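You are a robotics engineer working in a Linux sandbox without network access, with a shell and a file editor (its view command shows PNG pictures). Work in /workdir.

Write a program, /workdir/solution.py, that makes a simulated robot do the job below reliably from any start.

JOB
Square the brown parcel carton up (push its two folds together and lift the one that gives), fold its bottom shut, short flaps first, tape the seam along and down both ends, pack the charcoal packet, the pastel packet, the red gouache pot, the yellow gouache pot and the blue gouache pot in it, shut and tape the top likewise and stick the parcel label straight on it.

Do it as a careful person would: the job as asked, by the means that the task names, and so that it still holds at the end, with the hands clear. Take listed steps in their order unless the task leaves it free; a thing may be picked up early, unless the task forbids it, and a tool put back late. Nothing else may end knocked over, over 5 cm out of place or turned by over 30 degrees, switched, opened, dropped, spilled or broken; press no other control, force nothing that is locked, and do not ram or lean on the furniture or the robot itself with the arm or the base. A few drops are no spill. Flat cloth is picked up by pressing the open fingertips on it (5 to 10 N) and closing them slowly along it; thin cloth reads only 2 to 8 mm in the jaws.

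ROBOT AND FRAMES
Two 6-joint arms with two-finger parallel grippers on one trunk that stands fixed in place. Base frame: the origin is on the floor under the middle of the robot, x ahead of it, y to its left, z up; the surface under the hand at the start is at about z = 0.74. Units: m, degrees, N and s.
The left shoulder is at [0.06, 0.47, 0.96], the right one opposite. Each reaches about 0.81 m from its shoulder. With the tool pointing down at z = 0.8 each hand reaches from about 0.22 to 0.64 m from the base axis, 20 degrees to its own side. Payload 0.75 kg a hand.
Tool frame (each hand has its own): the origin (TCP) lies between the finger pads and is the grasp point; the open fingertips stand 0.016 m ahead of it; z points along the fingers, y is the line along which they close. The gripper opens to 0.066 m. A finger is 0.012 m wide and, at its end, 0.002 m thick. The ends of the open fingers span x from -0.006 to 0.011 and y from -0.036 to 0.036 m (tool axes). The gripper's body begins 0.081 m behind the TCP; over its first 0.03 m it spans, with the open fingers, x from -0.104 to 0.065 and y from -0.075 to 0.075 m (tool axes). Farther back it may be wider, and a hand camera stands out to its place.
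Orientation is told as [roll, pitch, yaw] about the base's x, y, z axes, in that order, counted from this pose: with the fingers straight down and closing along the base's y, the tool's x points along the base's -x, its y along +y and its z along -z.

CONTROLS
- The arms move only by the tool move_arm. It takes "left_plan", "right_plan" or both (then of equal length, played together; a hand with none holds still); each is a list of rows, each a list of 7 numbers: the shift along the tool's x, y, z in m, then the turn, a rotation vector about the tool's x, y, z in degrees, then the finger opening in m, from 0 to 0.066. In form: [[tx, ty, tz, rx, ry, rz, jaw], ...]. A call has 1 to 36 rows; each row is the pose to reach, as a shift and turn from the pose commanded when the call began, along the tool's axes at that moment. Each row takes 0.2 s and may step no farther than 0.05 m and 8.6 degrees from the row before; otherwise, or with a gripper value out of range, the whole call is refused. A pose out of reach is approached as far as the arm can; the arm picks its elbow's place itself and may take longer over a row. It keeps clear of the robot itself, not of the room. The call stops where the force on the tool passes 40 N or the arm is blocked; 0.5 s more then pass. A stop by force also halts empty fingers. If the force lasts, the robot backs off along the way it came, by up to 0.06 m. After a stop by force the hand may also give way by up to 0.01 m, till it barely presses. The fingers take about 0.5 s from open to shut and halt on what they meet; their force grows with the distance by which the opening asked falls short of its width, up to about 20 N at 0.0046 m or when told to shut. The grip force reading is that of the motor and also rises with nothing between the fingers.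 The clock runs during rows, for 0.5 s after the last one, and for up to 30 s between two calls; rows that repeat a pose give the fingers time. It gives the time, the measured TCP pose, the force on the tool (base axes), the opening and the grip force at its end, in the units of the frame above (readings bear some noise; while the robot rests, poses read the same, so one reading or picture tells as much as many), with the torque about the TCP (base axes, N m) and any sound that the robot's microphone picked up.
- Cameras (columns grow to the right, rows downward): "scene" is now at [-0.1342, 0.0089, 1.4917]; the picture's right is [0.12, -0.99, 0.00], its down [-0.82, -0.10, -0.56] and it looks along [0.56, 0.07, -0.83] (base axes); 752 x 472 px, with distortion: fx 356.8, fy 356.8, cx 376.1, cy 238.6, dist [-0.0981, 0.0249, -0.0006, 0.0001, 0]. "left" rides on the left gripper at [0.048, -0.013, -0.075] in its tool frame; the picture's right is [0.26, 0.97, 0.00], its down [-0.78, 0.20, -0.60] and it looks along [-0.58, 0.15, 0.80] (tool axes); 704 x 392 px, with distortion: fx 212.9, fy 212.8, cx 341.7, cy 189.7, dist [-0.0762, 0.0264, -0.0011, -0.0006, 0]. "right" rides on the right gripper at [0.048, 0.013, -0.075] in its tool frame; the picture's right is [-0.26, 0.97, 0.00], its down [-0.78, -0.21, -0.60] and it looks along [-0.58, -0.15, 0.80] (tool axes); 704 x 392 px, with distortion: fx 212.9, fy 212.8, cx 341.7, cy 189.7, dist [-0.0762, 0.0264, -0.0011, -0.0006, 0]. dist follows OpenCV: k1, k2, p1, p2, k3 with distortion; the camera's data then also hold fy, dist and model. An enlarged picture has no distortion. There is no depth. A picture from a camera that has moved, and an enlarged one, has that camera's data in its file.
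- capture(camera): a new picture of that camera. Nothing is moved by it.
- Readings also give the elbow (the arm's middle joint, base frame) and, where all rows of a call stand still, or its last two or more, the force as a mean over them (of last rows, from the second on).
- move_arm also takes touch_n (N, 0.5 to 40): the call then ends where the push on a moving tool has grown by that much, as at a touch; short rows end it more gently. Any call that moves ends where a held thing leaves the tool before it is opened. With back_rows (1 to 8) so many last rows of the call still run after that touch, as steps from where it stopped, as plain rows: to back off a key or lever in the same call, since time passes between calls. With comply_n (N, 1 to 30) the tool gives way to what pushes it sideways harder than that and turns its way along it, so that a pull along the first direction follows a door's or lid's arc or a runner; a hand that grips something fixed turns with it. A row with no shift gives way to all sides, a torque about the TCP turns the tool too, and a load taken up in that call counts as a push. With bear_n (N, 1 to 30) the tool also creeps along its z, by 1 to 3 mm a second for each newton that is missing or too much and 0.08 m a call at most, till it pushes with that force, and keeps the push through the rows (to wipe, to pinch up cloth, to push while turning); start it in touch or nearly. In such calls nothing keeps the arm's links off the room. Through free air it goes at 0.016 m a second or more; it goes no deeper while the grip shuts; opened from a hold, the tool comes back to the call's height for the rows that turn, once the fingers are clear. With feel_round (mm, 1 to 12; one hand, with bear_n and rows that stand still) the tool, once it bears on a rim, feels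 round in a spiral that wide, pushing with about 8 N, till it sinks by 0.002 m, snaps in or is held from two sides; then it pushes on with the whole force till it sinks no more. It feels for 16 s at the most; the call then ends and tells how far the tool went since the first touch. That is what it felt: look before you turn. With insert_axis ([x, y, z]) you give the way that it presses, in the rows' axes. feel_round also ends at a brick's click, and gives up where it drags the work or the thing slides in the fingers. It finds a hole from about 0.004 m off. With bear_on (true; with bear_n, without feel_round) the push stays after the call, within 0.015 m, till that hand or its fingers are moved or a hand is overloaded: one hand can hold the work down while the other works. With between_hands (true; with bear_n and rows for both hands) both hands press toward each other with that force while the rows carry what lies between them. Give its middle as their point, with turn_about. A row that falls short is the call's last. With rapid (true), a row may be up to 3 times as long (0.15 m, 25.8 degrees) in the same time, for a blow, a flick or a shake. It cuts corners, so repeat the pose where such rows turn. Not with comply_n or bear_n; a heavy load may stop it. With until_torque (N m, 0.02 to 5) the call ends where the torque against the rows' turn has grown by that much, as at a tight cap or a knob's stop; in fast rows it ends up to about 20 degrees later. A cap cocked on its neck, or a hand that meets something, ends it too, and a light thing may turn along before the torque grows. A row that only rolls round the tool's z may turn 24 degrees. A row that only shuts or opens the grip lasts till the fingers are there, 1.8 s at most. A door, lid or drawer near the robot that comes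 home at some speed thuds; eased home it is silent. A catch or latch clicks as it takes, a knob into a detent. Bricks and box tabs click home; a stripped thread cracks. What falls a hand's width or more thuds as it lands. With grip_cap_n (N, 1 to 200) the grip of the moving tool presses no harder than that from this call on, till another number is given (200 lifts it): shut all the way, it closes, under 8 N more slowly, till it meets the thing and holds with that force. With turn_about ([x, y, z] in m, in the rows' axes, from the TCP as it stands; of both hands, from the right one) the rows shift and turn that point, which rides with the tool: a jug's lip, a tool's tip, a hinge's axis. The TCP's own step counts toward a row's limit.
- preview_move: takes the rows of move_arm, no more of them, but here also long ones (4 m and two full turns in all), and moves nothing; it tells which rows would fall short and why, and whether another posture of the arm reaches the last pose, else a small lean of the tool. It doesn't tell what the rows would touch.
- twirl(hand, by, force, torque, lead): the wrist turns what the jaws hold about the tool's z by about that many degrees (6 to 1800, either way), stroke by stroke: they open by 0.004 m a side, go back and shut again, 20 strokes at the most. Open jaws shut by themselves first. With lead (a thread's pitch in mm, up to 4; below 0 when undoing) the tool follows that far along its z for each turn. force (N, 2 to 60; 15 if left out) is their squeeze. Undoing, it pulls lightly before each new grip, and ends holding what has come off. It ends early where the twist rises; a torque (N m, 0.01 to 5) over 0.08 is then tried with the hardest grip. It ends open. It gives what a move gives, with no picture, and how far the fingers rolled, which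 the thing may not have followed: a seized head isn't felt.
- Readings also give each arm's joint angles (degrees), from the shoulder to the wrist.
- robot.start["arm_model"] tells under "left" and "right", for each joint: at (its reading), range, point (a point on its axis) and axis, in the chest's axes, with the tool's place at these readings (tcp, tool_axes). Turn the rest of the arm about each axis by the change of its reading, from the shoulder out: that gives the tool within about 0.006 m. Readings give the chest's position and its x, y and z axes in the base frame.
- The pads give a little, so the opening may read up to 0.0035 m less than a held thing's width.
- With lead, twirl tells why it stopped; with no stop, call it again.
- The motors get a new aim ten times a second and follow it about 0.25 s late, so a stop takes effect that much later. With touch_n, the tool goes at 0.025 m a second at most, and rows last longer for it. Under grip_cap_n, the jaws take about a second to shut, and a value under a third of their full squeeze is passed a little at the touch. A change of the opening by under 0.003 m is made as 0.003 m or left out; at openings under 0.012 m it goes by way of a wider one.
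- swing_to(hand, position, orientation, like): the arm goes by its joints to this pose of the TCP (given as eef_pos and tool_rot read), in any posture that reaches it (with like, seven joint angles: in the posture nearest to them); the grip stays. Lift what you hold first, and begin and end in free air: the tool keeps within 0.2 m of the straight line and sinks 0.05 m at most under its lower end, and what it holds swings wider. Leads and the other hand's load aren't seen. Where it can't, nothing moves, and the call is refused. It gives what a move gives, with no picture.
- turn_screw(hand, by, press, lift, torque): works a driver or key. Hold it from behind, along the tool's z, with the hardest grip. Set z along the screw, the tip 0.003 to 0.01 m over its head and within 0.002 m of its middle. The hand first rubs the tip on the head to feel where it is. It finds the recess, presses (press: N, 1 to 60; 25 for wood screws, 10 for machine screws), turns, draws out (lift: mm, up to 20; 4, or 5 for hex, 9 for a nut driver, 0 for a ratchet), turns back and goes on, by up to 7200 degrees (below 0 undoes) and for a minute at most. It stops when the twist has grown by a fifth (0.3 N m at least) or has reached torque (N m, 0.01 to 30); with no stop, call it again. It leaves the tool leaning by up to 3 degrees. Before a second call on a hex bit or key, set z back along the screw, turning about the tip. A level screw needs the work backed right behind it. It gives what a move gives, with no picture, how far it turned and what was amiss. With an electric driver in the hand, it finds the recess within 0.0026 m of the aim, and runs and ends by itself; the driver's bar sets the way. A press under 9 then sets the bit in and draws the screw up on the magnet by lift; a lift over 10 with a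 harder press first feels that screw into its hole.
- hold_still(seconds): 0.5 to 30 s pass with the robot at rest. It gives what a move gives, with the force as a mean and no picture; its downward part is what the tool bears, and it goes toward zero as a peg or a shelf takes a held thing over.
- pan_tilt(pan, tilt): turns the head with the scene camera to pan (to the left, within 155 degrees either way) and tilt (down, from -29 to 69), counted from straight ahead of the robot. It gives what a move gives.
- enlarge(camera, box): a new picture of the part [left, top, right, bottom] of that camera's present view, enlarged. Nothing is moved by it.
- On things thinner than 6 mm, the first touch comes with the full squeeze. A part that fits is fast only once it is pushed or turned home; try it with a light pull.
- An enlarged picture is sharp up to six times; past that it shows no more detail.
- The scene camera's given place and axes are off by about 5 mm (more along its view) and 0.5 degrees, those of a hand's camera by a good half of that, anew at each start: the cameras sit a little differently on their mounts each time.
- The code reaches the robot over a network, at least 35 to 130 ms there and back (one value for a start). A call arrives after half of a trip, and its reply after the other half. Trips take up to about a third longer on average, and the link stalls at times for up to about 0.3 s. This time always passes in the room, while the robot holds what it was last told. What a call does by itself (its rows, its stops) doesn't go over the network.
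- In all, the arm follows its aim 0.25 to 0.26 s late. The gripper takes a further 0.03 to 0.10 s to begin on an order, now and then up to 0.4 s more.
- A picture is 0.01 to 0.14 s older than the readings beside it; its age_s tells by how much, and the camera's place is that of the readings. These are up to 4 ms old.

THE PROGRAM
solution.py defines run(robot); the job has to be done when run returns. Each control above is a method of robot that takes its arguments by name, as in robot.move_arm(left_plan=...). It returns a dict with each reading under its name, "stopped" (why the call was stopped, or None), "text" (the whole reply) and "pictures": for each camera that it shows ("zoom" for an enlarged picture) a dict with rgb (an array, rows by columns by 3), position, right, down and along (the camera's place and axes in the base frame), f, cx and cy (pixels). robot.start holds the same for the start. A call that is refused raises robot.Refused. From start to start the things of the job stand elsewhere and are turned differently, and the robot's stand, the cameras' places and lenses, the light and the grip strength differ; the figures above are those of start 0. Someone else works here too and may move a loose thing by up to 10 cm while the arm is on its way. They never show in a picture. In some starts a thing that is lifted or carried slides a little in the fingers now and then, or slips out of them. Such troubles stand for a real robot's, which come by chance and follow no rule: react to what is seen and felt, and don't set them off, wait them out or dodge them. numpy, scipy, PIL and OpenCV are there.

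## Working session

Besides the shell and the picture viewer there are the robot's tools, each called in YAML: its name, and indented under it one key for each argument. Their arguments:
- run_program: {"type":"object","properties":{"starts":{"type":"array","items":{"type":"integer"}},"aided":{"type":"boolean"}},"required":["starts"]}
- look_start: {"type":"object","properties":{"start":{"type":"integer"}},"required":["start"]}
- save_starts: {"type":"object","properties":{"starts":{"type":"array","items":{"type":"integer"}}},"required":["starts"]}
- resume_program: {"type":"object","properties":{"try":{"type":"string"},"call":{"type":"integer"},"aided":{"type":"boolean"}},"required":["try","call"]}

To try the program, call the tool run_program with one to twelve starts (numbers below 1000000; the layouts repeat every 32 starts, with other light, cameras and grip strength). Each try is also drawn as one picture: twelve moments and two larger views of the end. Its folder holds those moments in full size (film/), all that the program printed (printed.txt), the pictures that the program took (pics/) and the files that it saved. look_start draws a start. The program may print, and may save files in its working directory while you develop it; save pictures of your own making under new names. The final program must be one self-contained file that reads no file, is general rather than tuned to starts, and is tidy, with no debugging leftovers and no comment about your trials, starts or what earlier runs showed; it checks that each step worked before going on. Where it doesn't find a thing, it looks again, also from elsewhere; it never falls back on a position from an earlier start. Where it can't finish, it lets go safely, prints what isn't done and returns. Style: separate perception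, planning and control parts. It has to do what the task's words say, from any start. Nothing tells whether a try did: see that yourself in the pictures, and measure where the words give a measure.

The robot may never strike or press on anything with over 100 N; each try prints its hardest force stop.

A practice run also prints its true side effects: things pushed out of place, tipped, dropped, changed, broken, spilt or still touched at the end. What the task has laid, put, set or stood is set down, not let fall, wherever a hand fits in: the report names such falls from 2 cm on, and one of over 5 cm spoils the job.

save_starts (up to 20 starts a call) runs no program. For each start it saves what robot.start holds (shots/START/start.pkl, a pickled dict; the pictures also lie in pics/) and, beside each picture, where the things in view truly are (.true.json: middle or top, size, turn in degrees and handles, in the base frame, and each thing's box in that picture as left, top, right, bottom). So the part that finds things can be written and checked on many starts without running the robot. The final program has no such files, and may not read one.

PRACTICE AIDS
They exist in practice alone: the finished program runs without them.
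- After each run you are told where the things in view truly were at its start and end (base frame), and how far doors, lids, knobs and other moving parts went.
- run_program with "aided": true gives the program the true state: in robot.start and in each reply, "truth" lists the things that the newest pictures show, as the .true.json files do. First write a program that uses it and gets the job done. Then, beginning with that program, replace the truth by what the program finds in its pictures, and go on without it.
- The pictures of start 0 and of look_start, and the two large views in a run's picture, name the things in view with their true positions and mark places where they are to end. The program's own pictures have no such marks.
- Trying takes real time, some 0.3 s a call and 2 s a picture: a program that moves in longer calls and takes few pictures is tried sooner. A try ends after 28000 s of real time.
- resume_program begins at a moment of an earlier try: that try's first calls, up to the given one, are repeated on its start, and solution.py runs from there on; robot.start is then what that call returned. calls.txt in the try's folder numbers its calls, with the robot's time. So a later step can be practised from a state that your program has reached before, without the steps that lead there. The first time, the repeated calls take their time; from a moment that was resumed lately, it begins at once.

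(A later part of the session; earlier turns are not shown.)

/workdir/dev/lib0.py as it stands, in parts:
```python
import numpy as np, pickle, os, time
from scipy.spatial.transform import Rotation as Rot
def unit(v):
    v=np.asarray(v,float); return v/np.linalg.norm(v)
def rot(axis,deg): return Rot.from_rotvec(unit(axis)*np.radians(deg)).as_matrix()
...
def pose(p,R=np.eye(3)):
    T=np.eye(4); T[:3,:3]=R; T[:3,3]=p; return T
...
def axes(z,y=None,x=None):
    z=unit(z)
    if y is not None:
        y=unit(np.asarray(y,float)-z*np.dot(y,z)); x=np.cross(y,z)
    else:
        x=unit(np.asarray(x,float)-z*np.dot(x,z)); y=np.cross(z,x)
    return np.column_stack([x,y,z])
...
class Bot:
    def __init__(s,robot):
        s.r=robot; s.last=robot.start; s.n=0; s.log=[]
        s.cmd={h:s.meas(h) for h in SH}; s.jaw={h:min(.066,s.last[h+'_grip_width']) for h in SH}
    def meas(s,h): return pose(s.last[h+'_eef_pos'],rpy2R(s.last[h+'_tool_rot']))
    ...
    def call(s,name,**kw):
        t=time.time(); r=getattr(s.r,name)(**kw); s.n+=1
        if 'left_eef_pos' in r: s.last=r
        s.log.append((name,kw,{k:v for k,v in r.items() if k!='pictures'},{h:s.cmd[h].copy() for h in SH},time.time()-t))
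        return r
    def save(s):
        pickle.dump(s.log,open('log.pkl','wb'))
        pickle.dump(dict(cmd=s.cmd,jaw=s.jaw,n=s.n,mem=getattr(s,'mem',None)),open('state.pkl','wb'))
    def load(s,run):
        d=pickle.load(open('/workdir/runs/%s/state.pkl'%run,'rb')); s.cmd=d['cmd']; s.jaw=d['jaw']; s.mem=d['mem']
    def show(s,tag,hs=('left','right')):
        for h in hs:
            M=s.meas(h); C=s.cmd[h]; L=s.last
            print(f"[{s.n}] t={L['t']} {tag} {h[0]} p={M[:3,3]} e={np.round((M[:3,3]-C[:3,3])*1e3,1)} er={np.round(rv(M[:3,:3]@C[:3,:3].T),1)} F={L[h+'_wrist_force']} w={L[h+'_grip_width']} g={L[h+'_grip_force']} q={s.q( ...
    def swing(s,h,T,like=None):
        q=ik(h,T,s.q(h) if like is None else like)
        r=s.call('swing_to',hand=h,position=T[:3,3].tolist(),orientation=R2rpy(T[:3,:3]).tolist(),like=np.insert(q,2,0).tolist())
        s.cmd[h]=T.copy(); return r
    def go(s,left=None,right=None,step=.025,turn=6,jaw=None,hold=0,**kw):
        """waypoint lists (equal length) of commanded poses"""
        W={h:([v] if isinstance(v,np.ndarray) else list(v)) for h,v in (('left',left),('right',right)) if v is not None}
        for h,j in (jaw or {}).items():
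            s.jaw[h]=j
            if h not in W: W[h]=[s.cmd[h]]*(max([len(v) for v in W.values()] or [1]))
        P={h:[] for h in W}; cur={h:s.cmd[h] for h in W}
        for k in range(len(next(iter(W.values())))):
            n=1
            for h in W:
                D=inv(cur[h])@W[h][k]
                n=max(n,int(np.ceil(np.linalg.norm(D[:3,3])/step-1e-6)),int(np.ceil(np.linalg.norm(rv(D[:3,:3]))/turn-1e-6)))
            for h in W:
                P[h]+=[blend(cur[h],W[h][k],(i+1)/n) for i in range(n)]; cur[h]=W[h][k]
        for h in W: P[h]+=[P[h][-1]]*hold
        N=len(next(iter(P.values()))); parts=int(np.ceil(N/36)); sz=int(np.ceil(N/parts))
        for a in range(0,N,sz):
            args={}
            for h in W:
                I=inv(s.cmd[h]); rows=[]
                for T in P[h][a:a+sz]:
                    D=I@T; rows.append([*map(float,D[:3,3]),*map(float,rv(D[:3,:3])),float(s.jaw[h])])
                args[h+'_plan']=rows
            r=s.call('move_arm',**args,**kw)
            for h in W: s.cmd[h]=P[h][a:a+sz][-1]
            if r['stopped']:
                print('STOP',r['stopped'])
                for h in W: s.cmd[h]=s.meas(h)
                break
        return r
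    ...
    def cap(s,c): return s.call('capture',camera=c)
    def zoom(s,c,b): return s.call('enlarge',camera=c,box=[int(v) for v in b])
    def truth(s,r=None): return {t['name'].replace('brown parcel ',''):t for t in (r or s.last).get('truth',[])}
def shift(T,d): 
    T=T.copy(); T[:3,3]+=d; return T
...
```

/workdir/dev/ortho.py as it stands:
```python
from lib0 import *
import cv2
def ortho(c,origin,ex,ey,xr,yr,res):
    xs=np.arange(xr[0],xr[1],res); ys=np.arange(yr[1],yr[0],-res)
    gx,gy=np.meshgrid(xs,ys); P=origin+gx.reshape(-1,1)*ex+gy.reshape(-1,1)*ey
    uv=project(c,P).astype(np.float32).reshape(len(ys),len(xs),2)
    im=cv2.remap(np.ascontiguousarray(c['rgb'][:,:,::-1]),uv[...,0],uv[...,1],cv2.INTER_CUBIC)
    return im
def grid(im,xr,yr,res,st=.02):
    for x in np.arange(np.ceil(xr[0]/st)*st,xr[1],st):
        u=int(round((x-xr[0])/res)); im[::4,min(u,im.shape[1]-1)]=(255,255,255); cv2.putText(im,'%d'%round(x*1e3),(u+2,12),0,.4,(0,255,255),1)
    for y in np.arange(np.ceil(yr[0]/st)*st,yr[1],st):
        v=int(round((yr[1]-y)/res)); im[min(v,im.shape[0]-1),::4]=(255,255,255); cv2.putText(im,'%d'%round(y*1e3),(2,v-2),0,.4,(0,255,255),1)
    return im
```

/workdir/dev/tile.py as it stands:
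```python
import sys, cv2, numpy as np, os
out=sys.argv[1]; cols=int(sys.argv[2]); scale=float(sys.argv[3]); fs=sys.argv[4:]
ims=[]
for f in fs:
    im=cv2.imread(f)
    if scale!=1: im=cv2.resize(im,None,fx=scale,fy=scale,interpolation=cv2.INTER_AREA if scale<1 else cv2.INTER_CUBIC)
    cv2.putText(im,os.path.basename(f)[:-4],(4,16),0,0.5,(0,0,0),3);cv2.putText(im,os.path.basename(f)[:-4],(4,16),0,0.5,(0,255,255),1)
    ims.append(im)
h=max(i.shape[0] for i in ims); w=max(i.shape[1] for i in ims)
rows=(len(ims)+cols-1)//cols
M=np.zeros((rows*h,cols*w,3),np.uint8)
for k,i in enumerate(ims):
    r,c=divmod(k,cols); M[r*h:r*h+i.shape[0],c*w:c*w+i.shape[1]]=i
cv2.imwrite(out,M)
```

View /workdir/dev/a.png

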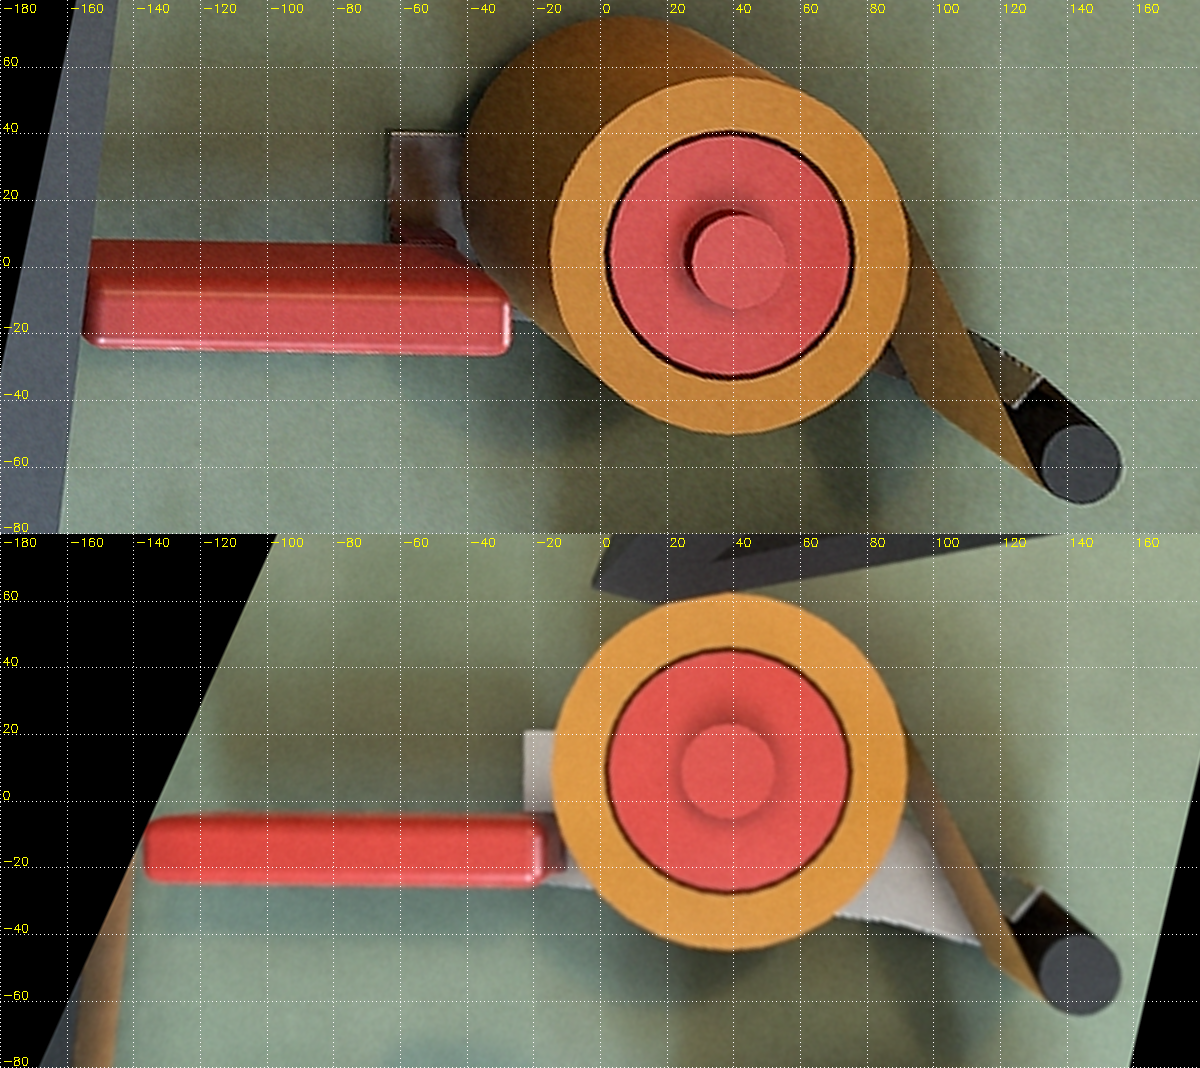

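View /workdir/dev/b.png

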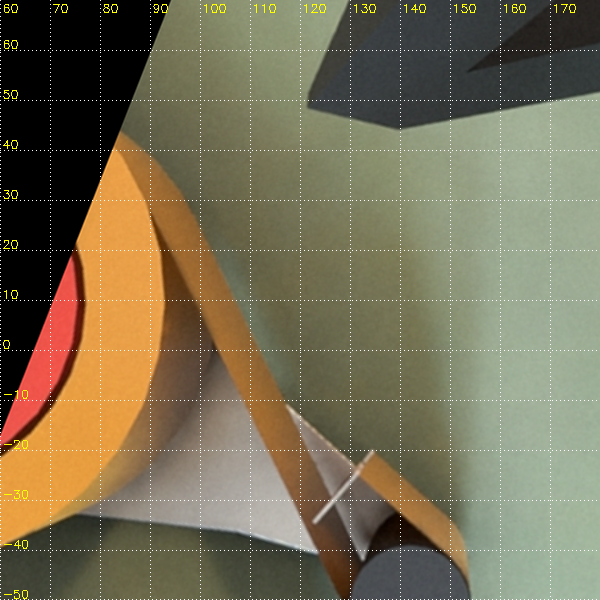

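View /workdir/dev/c.png

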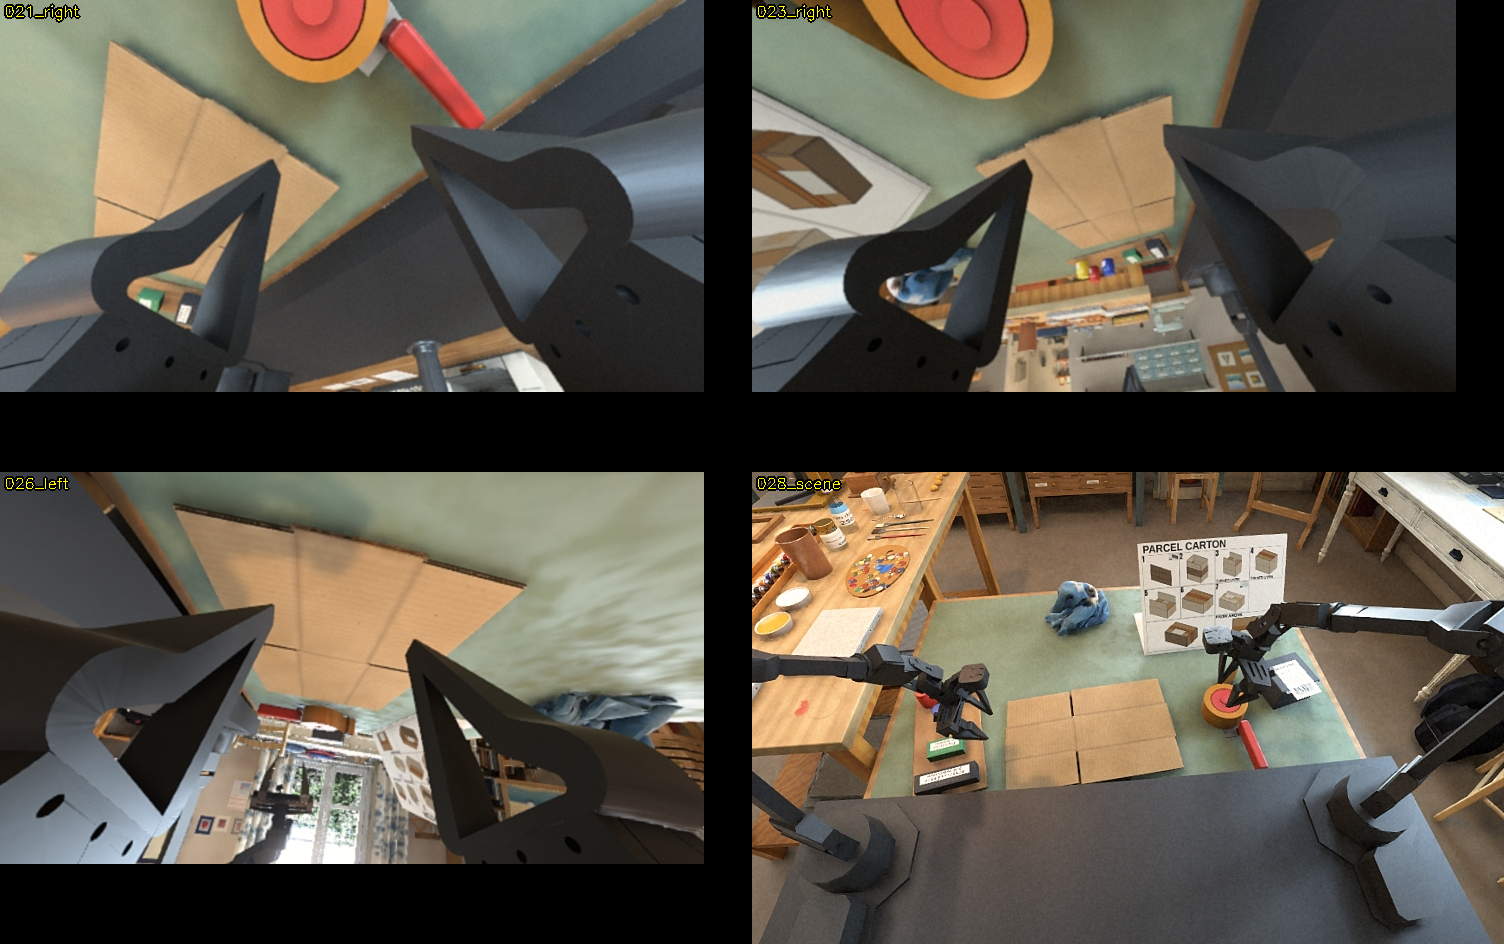

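```bash
cd /workdir
cat >> dev/lib0.py <<'E'
def tr(b,r=None,keys=None):
    T=b.truth(r); o=[]
    for n,t in T.items():
        n=n.replace('carton ','')
        if keys and not any(k in n for k in keys): continue
        if 'now' in t: o.append('%s=%d'%(''.join(w[0] for w in n.split()),t['now']))
        elif n in('carton','red tape gun','parcel label'): o.append('%s %s y%d t%d'%(n,t['centre'],t['yaw'],t['tilt']))
    print('   T:',' '.join(sorted(o)))
def settle(b,n=2,**goal):
    for i in range(n):
        W={}
        for h,G in goal.items():
            M=b.meas(h); C=b.cmd[h]
            W[h]=pose(C[:3,3]+G[:3,3]-M[:3,3],G[:3,:3]@M[:3,:3].T@C[:3,:3])
        b.go(**W)
def at(P,R,ahead=.016,off=(0,0)): return pose(np.asarray(P)-R@[off[0],off[1],ahead],R)
def aim(d,elev,flip=False):
    z=unit(d)*np.cos(np.radians(elev))-Z*np.sin(np.radians(elev)); y=np.cross(Z,d)
    return axes(z,y=-y if flip else y)
E
cat > solution.py <<'E'
import sys; sys.path.insert(0,'/workdir/dev')
from lib0 import *
def run(robot):
    b=Bot(robot); t0=time.time()
    try:
        c=b.truth()['carton']; u=rot(Z,c['yaw'])@X; C=np.array([*c['centre'][:2],.74])
        A=C-.12*u; M=C+.12*u; B=M+.17*u
        RL=aim(u,75); RR=aim(-u,70)
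        b.swing('left',at(A-.02*u+.09*Z,RL)); r=b.swing('right',at(B+.02*u+.09*Z,RR)); b.show('above')
        gl=at(A-.02*u+.03*Z,RL); gr=at(B+.02*u+.03*Z,RR)
        r=b.go(left=gl,right=gr); print(r['pictures'].keys()); settle(b,1,left=gl,right=gr); b.show('low')
        for k in range(5):
            b.go(left=shift(b.cmd['left'],-.007*Z),right=shift(b.cmd['right'],-.007*Z)); b.show('down')
        b.zoom('scene',[200,150,480,326])
        for k in range(4):
            b.go(left=shift(b.cmd['left'],(.007 if k else .012)*u),right=shift(b.cmd['right'],-(.007 if k else .012)*u)); b.show('in'); tr(b)
        b.zoom('scene',[200,150,480,326]); b.cap('left'); b.cap('right')
    finally:
        b.save()
E
```

```text
(no output)
```

run_program:
  starts: [3]
  aided: true

```text
start 3: the program ran to its end; ended at 13 s after 17 calls; force stops 1, the hardest at 41 N; side effects: wj carton is still touched; wj carton right is still touched; wj carton back is still touched; wj carton left is still touched; picture: runs/005_start3/film.png
truly, at the start (base frame, m): brown parcel carton middle [0.348, 0.133, 0.742], turned -85.0 degrees; charcoal packet middle [0.249, 0.374, 0.76], turned 102.0 degrees; brown parcel carton inside top [0.303, 0.129, 0.828], turned -85.0 degrees; pastel packet middle [0.332, 0.392, 0.759], turned 102.0 degrees; red gouache pot middle [0.484, 0.471, 0.774], turned 102.0 degrees; yellow gouache pot middle [0.503, 0.383, 0.774], turned 102.0 degrees; blue gouache pot middle [0.42, 0.411, 0.774], turned 102.0 degrees; parcel label middle [0.424, -0.48, 0.815], turned -74.0 degrees; label feeder middle [0.449, -0.473, 0.777], turned -74.0 degrees; red tape gun middle [0.353, -0.305, 0.769], turned 6.0 degrees; parcel goods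 board middle [0.371, 0.4, 0.744], turned 102.0 degrees; brown parcel carton left top flap middle [0.434, 0.176, 0.749], turned to 0.0 degrees (shut 90.0, open 0.0); carton leaflet middle [0.718, -0.321, 0.873], turned -86.0 degrees; small canvas middle [0.63, 0.72, 0.869], turned -3.0 degrees; brown parcel carton left wall middle [0.345, 0.168, 0.749], turned to 2.0 degrees (shut 90.0, open 0.0); brown parcel carton front top flap middle [0.441, 0.141, 0.742], turned to 0.0 degrees (shut 90.0, open 0.0)
truly, at the end (base frame, m): brown parcel carton middle [0.349, 0.129, 0.742], turned -85.0 degrees; charcoal packet middle [0.249, 0.374, 0.76], turned 102.0 degrees; brown parcel carton inside top [0.304, 0.126, 0.829], turned -85.0 degrees; pastel packet middle [0.332, 0.392, 0.759], turned 102.0 degrees; red gouache pot middle [0.484, 0.471, 0.774], turned 102.0 degrees; yellow gouache pot middle [0.503, 0.383, 0.774], turned 102.0 degrees; blue gouache pot middle [0.42, 0.411, 0.774], turned 102.0 degrees; parcel label middle [0.424, -0.48, 0.815], turned -74.0 degrees; brown parcel carton left wall middle [0.346, 0.165, 0.749], turned to 2.0 degrees (shut 90.0, open 0.0); brown parcel carton right wall middle [0.368, -0.075, 0.746], turned to 2.0 degrees (shut 90.0, open 0.0); brown parcel carton right top flap middle [0.457, -0.066, 0.746], turned to -0.0 degrees (shut 90.0, open 0.0); brown parcel carton left bottom flap middle [0.256, 0.156, 0.749], turned to 0.0 degrees (shut 90.0, open 0.0); brown parcel carton back wall middle [0.364, -0.04, 0.753], turned to 178.0 degrees (shut 90.0, open 0.0); brown parcel carton left top flap middle [0.435, 0.173, 0.749], turned to 0.0 degrees (shut 90.0, open 0.0); brown parcel carton right bottom flap middle [0.278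, -0.083, 0.746], turned to -0.0 degrees (shut 90.0, open 0.0); red tape gun middle [0.353, -0.305, 0.769], turned 6.0 degrees
truly, parts that move: brown parcel carton left top flap turns from 90 (shut) to 0 (open) degrees: 0 at the start, 0 to 0 on the way, 0 at the end; brown parcel carton left wall turns from 90 (shut) to 0 (open) degrees: 2 at the start, 2 to 2 on the way, 2 at the end; brown parcel carton front top flap turns from 90 (shut) to 0 (open) degrees: 0 at the start, 0 to 0 on the way, 0 at the end; brown parcel carton left bottom flap turns from 90 (shut) to 0 (open) degrees: 0 at the start, 0 to 0 on the way, 0 at the end; brown parcel carton front bottom flap turns from 90 (shut) to 0 (open) degrees: 0 at the start, 0 to 0 on the way, 0 at the end; brown parcel carton right wall turns from 90 (shut) to 0 (open) degrees: 2 at the start, 2 to 2 on the way, 2 at the end; brown parcel carton right top flap turns from 90 (shut) to 0 (open) degrees: -0 at the start, -0 to -0 on the way, -0 at the end; brown parcel carton back wall turns from 90 (shut) to 0 (open) degrees: 178 at the start, 178 to 178 on the way, 178 at the end

[9] t=9.7 down l p=[0.3371 0.2764 0.7598] e=[0. 0. 0.] er=[0. 0. 0.] F=[-4.6, 3.4, 12.4] w=0.0648 g=0.0 q=[ 27.  22. 131.  35.  23. -88.] stopped in row 1 (left hand): the force on the tool passed its limit at 41 N (the readings are from after the stop); the commanded pose is now the measured one
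[9] t=9.7 down r p=[ 0.3758 -0.1818  0.7576] e=[0. 0. 0.] er=[0. 0. 0.] F=[-1.5, -2.3, 8.6] w=0.0648 g=0.2 q=[ 34.  32. 111.  35.  32. -89.] stopped in row 1 (left hand): the force on the tool passed its limit at 41 N (the readings are from after the stop); the commanded pose is now the measured one
[11] t=10.5 in l p=[0.3372 0.2675 0.7611] e=[-0.9  3.1  1.3] er=[-0.1 -0.1  0.2] F=[-6.8, 4.0, 4.8] w=0.0661 g=0.0 q=[ 29.  22. 130.  35.  23. -86.] 
[11] t=10.5 in r p=[ 0.3737 -0.1724  0.7601] e=[-1.1 -2.6  2.5] er=[ 0.2 -0.2  0.1] F=[-7.1, -5.8, 3.3] w=0.0661 g=0.0 q=[ 36.  32. 110.  35.  32. -88.] 
   T: bw=178 carton [0.348, 0.133, 0.742] y-85 t0 lbf=0 ltf=0 lw=2 parcel label [0.424, -0.48, 0.815] y-74 t0 rbf=0 red tape gun [0.353, -0.305, 0.769] y6 t0 rtf=0 rw=2
[12] t=11.4 in l p=[0.3376 0.2595 0.7613] e=[-1.2  2.   1.5] er=[-0.2 -0.3 -0.3] F=[-7.4, 5.3, 4.4] w=0.0661 g=0.1 q=[ 30.  22. 129.  34.  23. -85.] 
[12] t=11.4 in r p=[ 0.3749 -0.1657  0.761 ] e=[ 0.8 -2.8  3.4] er=[ 0.2 -0.5  0.1] F=[-7.2, -6.1, 4.3] w=0.0661 g=0.1 q=[ 36.  32. 110.  34.  32. -86.] 
   T: bw=178 carton [0.348, 0.131, 0.742] y-85 t0 lbf=0 ltf=0 lw=2 parcel label [0.424, -0.48, 0.815] y-74 t0 rbf=0 red tape gun [0.353, -0.305, 0.769] y6 t0 rtf=0 rw=2
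[13] t=12.2 in l p=[0.3388 0.2579 0.7606] e=[-0.6  7.4  0.8] er=[ 0.3 -0.5 -0.9] F=[-10.1, 13.6, 7.9] w=0.0661 g=0.0 q=[ 30.  22. 128.  33.  23. -84.] 
[13] t=12.2 in r p=[ 0.3779 -0.165   0.7589] e=[ 4.4 -9.1  1.3] er=[-0.2 -0.7  0.5] F=[-7.8, -13.2, 2.9] w=0.0661 g=0.1 q=[ 36.  33. 109.  33.  32. -86.] 
   T: bw=178 carton [0.348, 0.13, 0.742] y-85 t0 lbf=0 ltf=0 lw=2 parcel label [0.424, -0.48, 0.815] y-74 t0 rbf=0 red tape gun [0.353, -0.305, 0.769] y6 t0 rtf=0 rw=2
[14] t=12.9 in l p=[0.3394 0.2567 0.7604] e=[-0.6 13.2  0.6] er=[ 0.6 -0.3 -0.8] F=[-12.0, 22.8, 14.5] w=0.0661 g=0.1 q=[ 31.  22. 128.  32.  23. -82.] 
[14] t=12.9 in r p=[ 0.3791 -0.1644  0.7575] e=[  6.2 -15.5  -0.1] er=[-0.8 -0.7  1. ] F=[-9.6, -22.5, 6.8] w=0.0658 g=0.1 q=[ 36.  33. 108.  32.  32. -85.] 
   T: bw=178 carton [0.349, 0.13, 0.742] y-85 t0 lbf=0 ltf=0 lw=2 parcel label [0.424, -0.48, 0.815] y-74 t0 rbf=0 red tape gun [0.353, -0.305, 0.769] y6 t0 rtf=0 rw=2
```

```bash
cd /workdir; head -18 runs/005_start3/printed.txt | cut -c1-200; P=runs/005_start3/pics; ls $P | grep png | tr '\n' ' '; python3 dev/tile.py dev/a.png 2 1 $P/*_zoom.png $(ls $P/*_left.png | tail -1) $(ls $P/*_right.png | tail -1)
```

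```text
[2] t=3.5 above l p=[0.3361 0.2782 0.8455] e=[0.7 1.6 0. ] er=[ 0.1  0.1 -0. ] F=[1.5, 0.7, 5.3] w=0.0661 g=0.1 q=[ 27.   7. 128.  20.  39. -73.] 
[2] t=3.5 above r p=[ 0.3765 -0.1828  0.8445] e=[ 1.  -1.5 -0.5] er=[-0.2  0.2 -0.2] F=[1.9, 1.6, 3.4] w=0.0661 g=0.1 q=[ 34.  20. 109.  25.  44. -78.] 
dict_keys([])
[4] t=5.5 low l p=[0.3359 0.2767 0.7855] e=[1.2 0.1 1.2] er=[-0.   0.  -0.1] F=[4.3, -1.4, 5.1] w=0.0661 g=0.0 q=[ 28.  17. 130.  28.  28. -82.] 
[4] t=5.5 low r p=[ 0.3753 -0.1822  0.7834] e=[-0.8 -2.2 -1.5] er=[-0.5  0.4 -0.2] F=[0.2, -0.1, 4.0] w=0.0661 g=0.0 q=[ 34.  28. 111.  31.  35. -85.] 
[5] t=6.2 down l p=[0.3361 0.2765 0.7781] e=[ 1.4 -0.1  0.8] er=[-0.   0.1  0.2] F=[4.0, -0.5, 5.4] w=0.0661 g=0.0 q=[ 28.  18. 130.  29.  26. -83.] 
[5] t=6.2 down r p=[ 0.3755 -0.1821  0.7768] e=[-0.6 -2.1 -1.1] er=[-0.5  0.3 -0.3] F=[1.6, -0.7, 5.1] w=0.0661 g=0.0 q=[ 34.  29. 111.  32.  34. -86.] 
[6] t=7.0 down l p=[0.3358 0.2764 0.7711] e=[ 1.1 -0.2  0.8] er=[-0.   0.1  0.2] F=[3.6, -0.7, 5.0] w=0.0661 g=0.0 q=[ 28.  19. 130.  31.  25. -84.] 
[6] t=7.0 down r p=[ 0.3753 -0.1819  0.7707] e=[-0.8 -1.9 -0.2] er=[-0.4  0.3 -0.3] F=[2.5, -0.2, 4.8] w=0.0661 g=0.0 q=[ 34.  30. 111.  32.  34. -87.] 
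[7] t=7.7 down l p=[0.3357 0.2764 0.7634] e=[ 1.  -0.2  0.1] er=[-0.   0.2  0.1] F=[3.1, -1.1, 4.7] w=0.0661 g=0.1 q=[ 28.  21. 130.  32.  24. -86.] 
[7] t=7.7 down r p=[ 0.3751 -0.1821  0.7634] e=[-1.  -2.1 -0.5] er=[-0.4  0.4 -0.2] F=[1.0, 0.1, 3.8] w=0.0661 g=0.0 q=[ 34.  31. 111.  33.  33. -88.] 
[8] t=8.5 down l p=[0.3361 0.2764 0.7597] e=[ 1.4 -0.2  3.4] er=[-0.2  0.2  0.5] F=[-2.9, 5.3, 18.7] w=0.0651 g=0.1 q=[ 28.  22. 130.  34.  23. -87.] 
[8] t=8.5 down r p=[ 0.3746 -0.1822  0.7577] e=[-1.5 -2.2  0.8] er=[-0.4  0.4 -0.2] F=[-1.8, -3.1, 7.2] w=0.0658 g=0.0 q=[ 34.  32. 111.  34.  32. -89.] 
STOP stopped in row 1 (left hand): the force on the tool passed its limit at 41 N (the readings are from after the stop); the commanded pose is now the measured one
[9] t=9.7 down l p=[0.3371 0.2764 0.7598] e=[0. 0. 0.] er=[0. 0. 0.] F=[-4.6, 3.4, 12.4] w=0.0648 g=0.0 q=[ 27.  22. 131.  35.  23. -88.] stopped in row 1 (left hand): the force on the tool passed its
[9] t=9.7 down r p=[ 0.3758 -0.1818  0.7576] e=[0. 0. 0.] er=[0. 0. 0.] F=[-1.5, -2.3, 8.6] w=0.0648 g=0.2 q=[ 34.  32. 111.  35.  32. -89.] stopped in row 1 (left hand): the force on the tool passed 
[11] t=10.5 in l p=[0.3372 0.2675 0.7611] e=[-0.9  3.1  1.3] er=[-0.1 -0.1  0.2] F=[-6.8, 4.0, 4.8] w=0.0661 g=0.0 q=[ 29.  22. 130.  35.  23. -86.] 
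[11] t=10.5 in r p=[ 0.3737 -0.1724  0.7601] e=[-1.1 -2.6  2.5] er=[ 0.2 -0.2  0.1] F=[-7.1, -5.8, 3.3] w=0.0661 g=0.0 q=[ 36.  32. 110.  35.  32. -88.] 
000_left.png 000_right.png 000_scene.png 011_zoom.png 017_zoom.png 018_left.png 019_right.png 
```

View /workdir/dev/a.png

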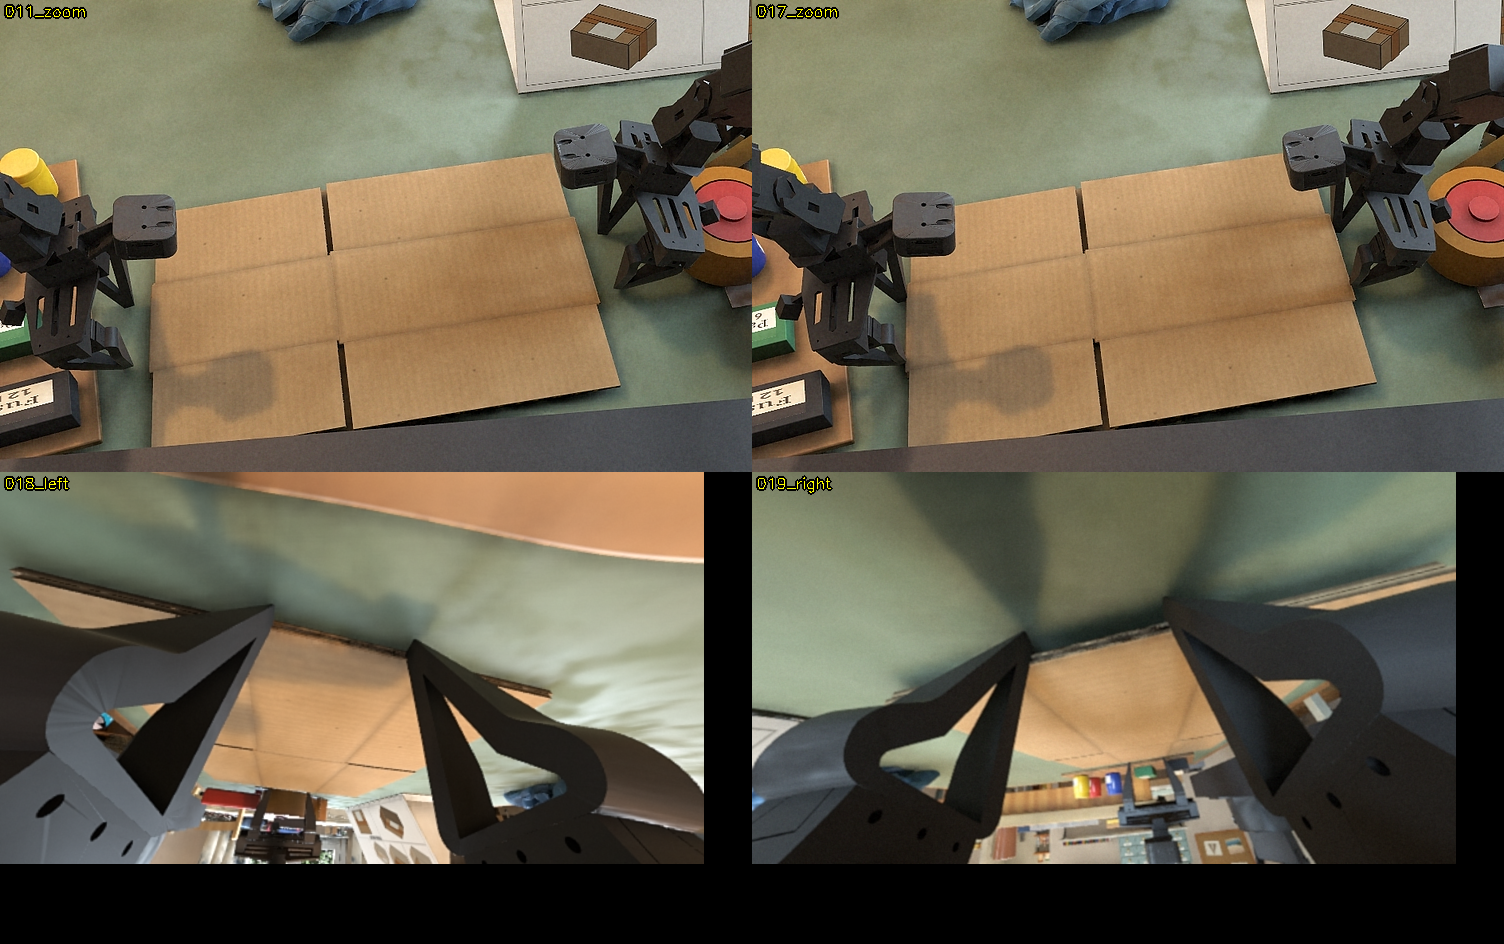

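```bash
cd /workdir
python3 - <<'E'
import re
s=open('/workdir/dev/lib0.py').read()
s=s.replace("""    def __init__(s,robot):
        s.r=robot; s.last=robot.start; s.n=0; s.log=[]
""","""    def __init__(s,robot,resume=None):
        import sys; sys.stdout=open('out.txt','w',buffering=1)
        s.r=robot; s.last=robot.start; s.n=0; s.log=[]; s.snap={}; s.mem={}
        if resume:
            import glob
            s.snap=pickle.load(open(glob.glob('/workdir/runs/%03d_*/snap.pkl'%resume[0])[0],'rb')); s.n=resume[1]
            s.cmd,s.jaw,s.mem,s.last=copy.deepcopy(s.snap[s.n]); return
""")
s=s.replace("import numpy as np, pickle, os, time","import numpy as np, pickle, os, time, copy")
s=s.replace("        t=time.time(); r=getattr","        s.keep(); t=time.time(); r=getattr")
s=s.replace("""    def save(s):
""","""    def keep(s): s.snap[s.n]=copy.deepcopy((s.cmd,s.jaw,s.mem,{k:v for k,v in s.last.items() if k!='pictures'}))
    def save(s):
        s.keep(); pickle.dump(s.snap,open('snap.pkl','wb'))
""")
s=s.replace("print('STOP',r['stopped'])","print('STOP',r['stopped'][:110])").replace("L['stopped'] or '')","'S' if L['stopped'] else '')")
open('/workdir/dev/lib0.py','w').write(s)
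E
cat > solution.py <<'E'
import sys; sys.path.insert(0,'/workdir/dev')
from lib0 import *
def run(robot):
    b=Bot(robot); t0=time.time()
    try:
        c=b.truth()['carton']; u=rot(Z,c['yaw'])@X; C=np.array([*c['centre'][:2],.74])
        A=C-.12*u; M=C+.12*u; B=M+.17*u; ax=np.cross(u,Z)
        RL=aim(u,75); RR=aim(-u,70)
        b.swing('left',at(A-.02*u+.09*Z,RL)); r=b.swing('right',at(B+.02*u+.09*Z,RR))
        gl=at(A-.02*u+.006*Z,RL); gr=at(B+.02*u+.006*Z,RR)
        b.go(left=shift(gl,.015*Z),right=shift(gr,.015*Z)); b.go(left=gl,right=gr); b.show('low')
        b.go(left=shift(gl,.026*u),right=shift(gr,-.026*u),step=.01); b.show('in'); tr(b)
        L0=b.cmd['left'].copy(); R0=b.cmd['right'].copy(); th0=2
        def P(th):
            mv=.17*(1-np.cos(np.radians(th))); up=.17*(np.sin(np.radians(th))-np.sin(np.radians(2)))
            sl=min(mv,.12); el=np.interp(th,[0,35,65,90],[75,72,50,38]); er=np.interp(th,[0,30,90],[70,55,30])
            tl=L0[:3,3]+.016*RL[:,2]+sl*u; tr_=R0[:3,3]+.016*RR[:,2]-(mv-sl)*u+up*Z
            return at(tl,aim(u,el)),at(tr_,aim(-u,er))
        for th in (8,15,25,35,45,55,65,75,85,92):
            W=[P(t) for t in np.linspace(th0,th,4)[1:]]; th0=th
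            b.go(left=[w[0] for w in W],right=[w[1] for w in W],step=.012); b.show('th%d'%th); tr(b,keys=['wall','carton'])
            if th in(25,55,75,92): b.zoom('scene',[200,130,480,326])
    finally:
        b.save()
E
```

```text
(no output)
```

run_program:
  starts: [3]
  aided: true

```text
start 3: the program ran to its end; ended at 20 s after 19 calls; force stops 7, the hardest at 42 N; side effects: wj carton right is still touched; wj carton left is still touched; picture: runs/006_start3/film.png
truly, at the start (base frame, m): brown parcel carton middle [0.348, 0.133, 0.742], turned -85.0 degrees; charcoal packet middle [0.249, 0.374, 0.76], turned 102.0 degrees; brown parcel carton inside top [0.303, 0.129, 0.828], turned -85.0 degrees; pastel packet middle [0.332, 0.392, 0.759], turned 102.0 degrees; red gouache pot middle [0.484, 0.471, 0.774], turned 102.0 degrees; yellow gouache pot middle [0.503, 0.383, 0.774], turned 102.0 degrees; blue gouache pot middle [0.42, 0.411, 0.774], turned 102.0 degrees; parcel label middle [0.424, -0.48, 0.815], turned -74.0 degrees; label feeder middle [0.449, -0.473, 0.777], turned -74.0 degrees; red tape gun middle [0.353, -0.305, 0.769], turned 6.0 degrees; parcel goods board middle [0.371, 0.4, 0.744], turned 102.0 degrees; brown parcel carton left top flap middle [0.434, 0.176, 0.749], turned to 0.0 degrees (shut 90.0, open 0.0); carton leaflet middle [0.718, -0.321, 0.873], turned -86.0 degrees; small canvas middle [0.63, 0.72, 0.869], turned -3.0 degrees; brown parcel carton left wall middle [0.345, 0.168, 0.749], turned to 2.0 degrees (shut 90.0, open 0.0); brown parcel carton front top flap middle [0.441, 0.141, 0.742], turned to 0.0 degrees (shut 90.0, open 0.0)
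truly, at the end (base frame, m): brown parcel carton middle [0.364, 0.027, 0.745], turned -85.0 degrees; charcoal packet middle [0.249, 0.374, 0.76], turned 102.0 degrees; pastel packet middle [0.332, 0.392, 0.759], turned 102.0 degrees; red gouache pot middle [0.484, 0.471, 0.774], turned 102.0 degrees; yellow gouache pot middle [0.503, 0.383, 0.774], turned 102.0 degrees; blue gouache pot middle [0.42, 0.411, 0.774], turned 102.0 degrees; parcel label middle [0.424, -0.48, 0.815], turned -74.0 degrees; brown parcel carton left wall middle [0.355, 0.13, 0.834], turned to 79.1 degrees (shut 90.0, open 0.0); brown parcel carton right wall middle [0.377, -0.113, 0.826], turned to 79.1 degrees (shut 90.0, open 0.0); brown parcel carton left bottom flap middle [0.265, 0.122, 0.834], turned to 0.0 degrees (shut 90.0, open 0.0); brown parcel carton left top flap middle [0.444, 0.138, 0.834], turned to 0.0 degrees (shut 90.0, open 0.0); brown parcel carton right top flap middle [0.466, -0.105, 0.826], turned to -0.0 degrees (shut 90.0, open 0.0); brown parcel carton back wall middle [0.367, -0.01, 0.915], turned to 100.9 degrees (shut 90.0, open 0.0); brown parcel carton right bottom flap middle [0.287, -0.121, 0.826], turned to -0.0 degrees (shut 90.0, open 0.0); brown parcel carton front bottom flap middle [0.271, 0.018, 0.746], turned to 1.2 degrees (shut 90.0, open 0.0); brown parcel carton back top flap middle [0.461, -0.001, 0.915], turned to 0.0 degrees (shut 90.0, open 0.0)
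truly, parts that move: brown parcel carton left top flap turns from 90 (shut) to 0 (open) degrees: 0 at the start, 0 to 0 on the way, 0 at the end; brown parcel carton left wall turns from 90 (shut) to 0 (open) degrees: 2 at the start, 2 to 79.2 on the way, 79.1 at the end; brown parcel carton front top flap turns from 90 (shut) to 0 (open) degrees: 0 at the start, 0 to 0 on the way, 0 at the end; brown parcel carton left bottom flap turns from 90 (shut) to 0 (open) degrees: 0 at the start, 0 to 0 on the way, 0 at the end; brown parcel carton front bottom flap turns from 90 (shut) to 0 (open) degrees: 0 at the start, 0 to 1.3 on the way, 1.2 at the end; brown parcel carton right wall turns from 90 (shut) to 0 (open) degrees: 2 at the start, 2 to 79.2 on the way, 79.1 at the end; brown parcel carton right top flap turns from 90 (shut) to 0 (open) degrees: -0 at the start, -0 to -0 on the way, -0 at the end; brown parcel carton back wall turns from 90 (shut) to 0 (open) degrees: 178 at the start, 100.8 to 178 on the way, 100.9 at the end
```

```bash
cd /workdir; cat > dev/last.sh <<'E'
#!/bin/bash
# usage: last.sh [cols scale]  -> prints out.txt of newest run, tiles its pictures into dev/a.png
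cd /workdir; R=$(ls -d runs/[0-9]* | sort -t/ -k2 -n | tail -1); echo $R; cut -c1-${W:-175} $R/out.txt | grep -E "${G:-.}"; tail -5 $R/printed.txt 2>/dev/null
F=$(ls $R/pics/*.png | grep -v '/000_' | grep -E "${PIC:-.}"); [ -n "$F" ] && python3 dev/tile.py dev/a.png ${1:-3} ${2:-0.66} $F
E
chmod +x dev/last.sh; dev/last.sh 2 0.8
```

```text
runs/006_start3
[4] t=5.5 low l p=[0.3353 0.2766 0.7622] e=[-0.1  0.   0.7] er=[0.2 0.2 0. ] F=[1.8, -0.8, 5.0] w=0.0661 g=0.0 q=[ 28.  21. 130.  32.  24. -86.] 
[4] t=5.5 low r p=[ 0.3745 -0.1824  0.7614] e=[-1.  -1.1  0.4] er=[-0.2  0.3  0.1] F=[1.1, 0.0, 4.0] w=0.0661 g=0.2 q=[ 34.  31. 111.  34.  32. -88.] 
[5] t=6.6 in l p=[0.3382 0.2614 0.7603] e=[ 0.5 10.7 -1.2] er=[0.4 0.5 2.1] F=[-8.8, 17.4, 14.6] w=0.0658 g=0.0 q=[ 30.  22. 128.  30.  24. -80.] 
[5] t=6.6 in r p=[ 0.3731 -0.1637  0.7582] e=[-0.1 -8.3 -2.8] er=[-0.5  0.5 -0.9] F=[-6.9, -10.7, 8.0] w=0.0658 g=0.0 q=[ 37.  33. 109.  32.  32. -84.] 
   T: bw=178 carton [0.348, 0.133, 0.742] y-85 t0 lbf=0 ltf=0 lw=2 parcel label [0.424, -0.48, 0.815] y-74 t0 rbf=0 red tape gun [0.353, -0.305, 0.769] y6 t0 rtf=0 rw=2
[6] t=7.8 th8 l p=[0.337  0.2574 0.76  ] e=[-0.8  8.2 -1.4] er=[0.7 0.3 0.2] F=[-5.8, 12.0, 10.4] w=0.0661 g=0.0 q=[ 30.  22. 128.  31.  24. -82.] 
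[6] t=7.8 th8 r p=[ 0.371  -0.1658  0.7588] e=[ -2.3  -9.4 -19.5] er=[-1.9  1.4  0.5] F=[7.8, -0.5, -6.5] w=0.0661 g=0.1 q=[ 35.  33. 109.  38.  34. -91.] 
   T: bw=178 carton [0.345, 0.13, 0.742] y-85 t0 lw=2 rw=2
[7] t=8.9 th15 l p=[0.3373 0.2552 0.7602] e=[-0.9  9.9 -1.2] er=[0.9 0.3 0.2] F=[-6.5, 14.9, 11.7] w=0.0658 g=0.0 q=[ 31.  23. 128.  32.  24. -83.] 
[7] t=8.9 th15 r p=[ 0.371  -0.1683  0.7765] e=[ -2.4 -11.  -21.8] er=[-2.2  1.4  0.3] F=[8.2, -2.7, -7.1] w=0.0661 g=0.1 q=[ 34.  30. 111.  42.  35. -95.] 
   T: bw=178 carton [0.346, 0.128, 0.747] y-85 t3 lw=2 rw=2
[8] t=10.1 th25 l p=[0.3391 0.2485 0.7604] e=[ 0.1 13.1 -0.9] er=[0.7 0.3 0.3] F=[-6.6, 18.5, 13.9] w=0.0658 g=0.0 q=[ 31.  23. 127.  35.  24. -85.] 
[8] t=10.1 th25 r p=[ 0.3738 -0.1724  0.8039] e=[  0.3 -13.9 -21.5] er=[-2.6  1.   0.3] F=[8.7, -3.8, -6.2] w=0.0661 g=0.1 q=[  31.   26.  113.   48.   38. -101.] 
   T: bw=168 carton [0.348, 0.121, 0.747] y-85 t3 lw=11 rw=11
STOP stopped in row 3 (left hand): the force on the tool passed its limit at 40 N (the readings are from after the 
[10] t=11.4 th35 l p=[0.3402 0.2443 0.7604] e=[0. 0. 0.] er=[0. 0. 0.] F=[0.7, 0.2, 4.5] w=0.0651 g=0.1 q=[ 32.  23. 127.  34.  24. -84.] S
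[10] t=11.4 th35 r p=[ 0.3767 -0.1702  0.8238] e=[0. 0. 0.] er=[0. 0. 0.] F=[-0.9, -4.1, 3.0] w=0.0661 g=0.0 q=[  30.   24.  113.   51.   40. -104.] S
   T: bw=158 carton [0.351, 0.116, 0.745] y-84 t1 lw=21 rw=21
STOP stopped in row 4 (left hand): the force on the tool passed its limit at 40 N (the readings are from after the 
[11] t=12.7 th45 l p=[0.3413 0.2384 0.7611] e=[0. 0. 0.] er=[0. 0. 0.] F=[0.0, -0.2, 1.9] w=0.0655 g=0.0 q=[ 31.  24. 127.  39.  24. -88.] S
[11] t=12.7 th45 r p=[ 0.3763 -0.1697  0.8372] e=[0. 0. 0.] er=[0. 0. 0.] F=[-3.7, -4.3, 2.1] w=0.0661 g=0.1 q=[  29.   22.  114.   53.   42. -105.] S
   T: bw=151 carton [0.352, 0.109, 0.745] y-84 t1 lw=28 rw=28
STOP stopped in row 4 (left hand): the force on the tool passed its limit at 40 N (the readings are from after the 
[12] t=13.9 th55 l p=[0.345  0.2291 0.7613] e=[0. 0. 0.] er=[0. 0. 0.] F=[-1.9, -1.3, 1.6] w=0.0661 g=0.0 q=[ 31.  24. 127.  50.  23. -99.] S
[12] t=13.9 th55 r p=[ 0.3808 -0.1735  0.8492] e=[0. 0. 0.] er=[0. 0. 0.] F=[-3.2, -4.3, 2.8] w=0.0661 g=0.1 q=[  28.   21.  114.   55.   44. -108.] S
   T: bw=146 carton [0.357, 0.098, 0.744] y-84 t1 lw=33 rw=33
STOP stopped in row 5 (left hand): the force on the tool passed its limit at 40 N (the readings are from after the 
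[14] t=15.4 th65 l p=[0.3512 0.2172 0.7611] e=[0. 0. 0.] er=[0. 0. 0.] F=[0.8, 1.0, 3.1] w=0.0661 g=0.1 q=[  30.   26.  127.   66.   23. -116.] S
[14] t=15.4 th65 r p=[ 0.3834 -0.1743  0.8662] e=[0. 0. 0.] er=[0. 0. 0.] F=[-5.9, -5.1, 1.7] w=0.0661 g=0.1 q=[  26.   19.  114.   59.   46. -111.] S
   T: bw=138 carton [0.359, 0.084, 0.743] y-85 t1 lw=41 rw=41
STOP stopped in row 5 (left hand): the force on the tool passed its limit at 42 N (the readings are from after the 
[15] t=16.9 th75 l p=[0.3556 0.1978 0.7612] e=[0. 0. 0.] er=[0. 0. 0.] F=[0.4, -0.4, -0.4] w=0.0661 g=0.1 q=[  30.   28.  126.   84.   26. -132.] S
[15] t=16.9 th75 r p=[ 0.3844 -0.1737  0.885 ] e=[0. 0. 0.] er=[0. 0. 0.] F=[-4.7, -5.5, 0.6] w=0.0661 g=0.1 q=[  25.   18.  115.   63.   49. -114.] S
   T: bw=126 carton [0.362, 0.062, 0.743] y-85 t1 lw=53 rw=53
STOP stopped in row 5 (left hand): the force on the tool passed its limit at 40 N (the readings are from after the 
[17] t=18.4 th85 l p=[0.3589 0.179  0.7613] e=[0. 0. 0.] er=[0. 0. 0.] F=[0.2, 0.0, -2.1] w=0.0661 g=0.0 q=[  30.   30.  126.   96.   30. -143.] S
[17] t=18.4 th85 r p=[ 0.3864 -0.1644  0.9033] e=[0. 0. 0.] er=[0. 0. 0.] F=[-2.0, -4.8, 2.3] w=0.0661 g=0.1 q=[  24.   17.  115.   69.   51. -117.] S
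   T: bw=113 carton [0.364, 0.041, 0.744] y-85 t1 lw=66 rw=66
STOP stopped in row 5 (left hand): the force on the tool passed its limit at 40 N (the readings are from after the 
[18] t=19.9 th92 l p=[0.3592 0.1665 0.761 ] e=[0. 0. 0.] er=[0. 0. 0.] F=[1.4, -1.9, 0.1] w=0.0661 g=0.0 q=[  30.   33.  126.  105.   35. -152.] S
[18] t=19.9 th92 r p=[ 0.3844 -0.1457  0.9141] e=[0. 0. 0.] er=[0. 0. 0.] F=[0.5, -1.3, 3.0] w=0.0661 g=0.2 q=[  26.   17.  115.   75.   52. -120.] S
   T: bw=100 carton [0.364, 0.027, 0.745] y-85 t2 lw=79 rw=79
```

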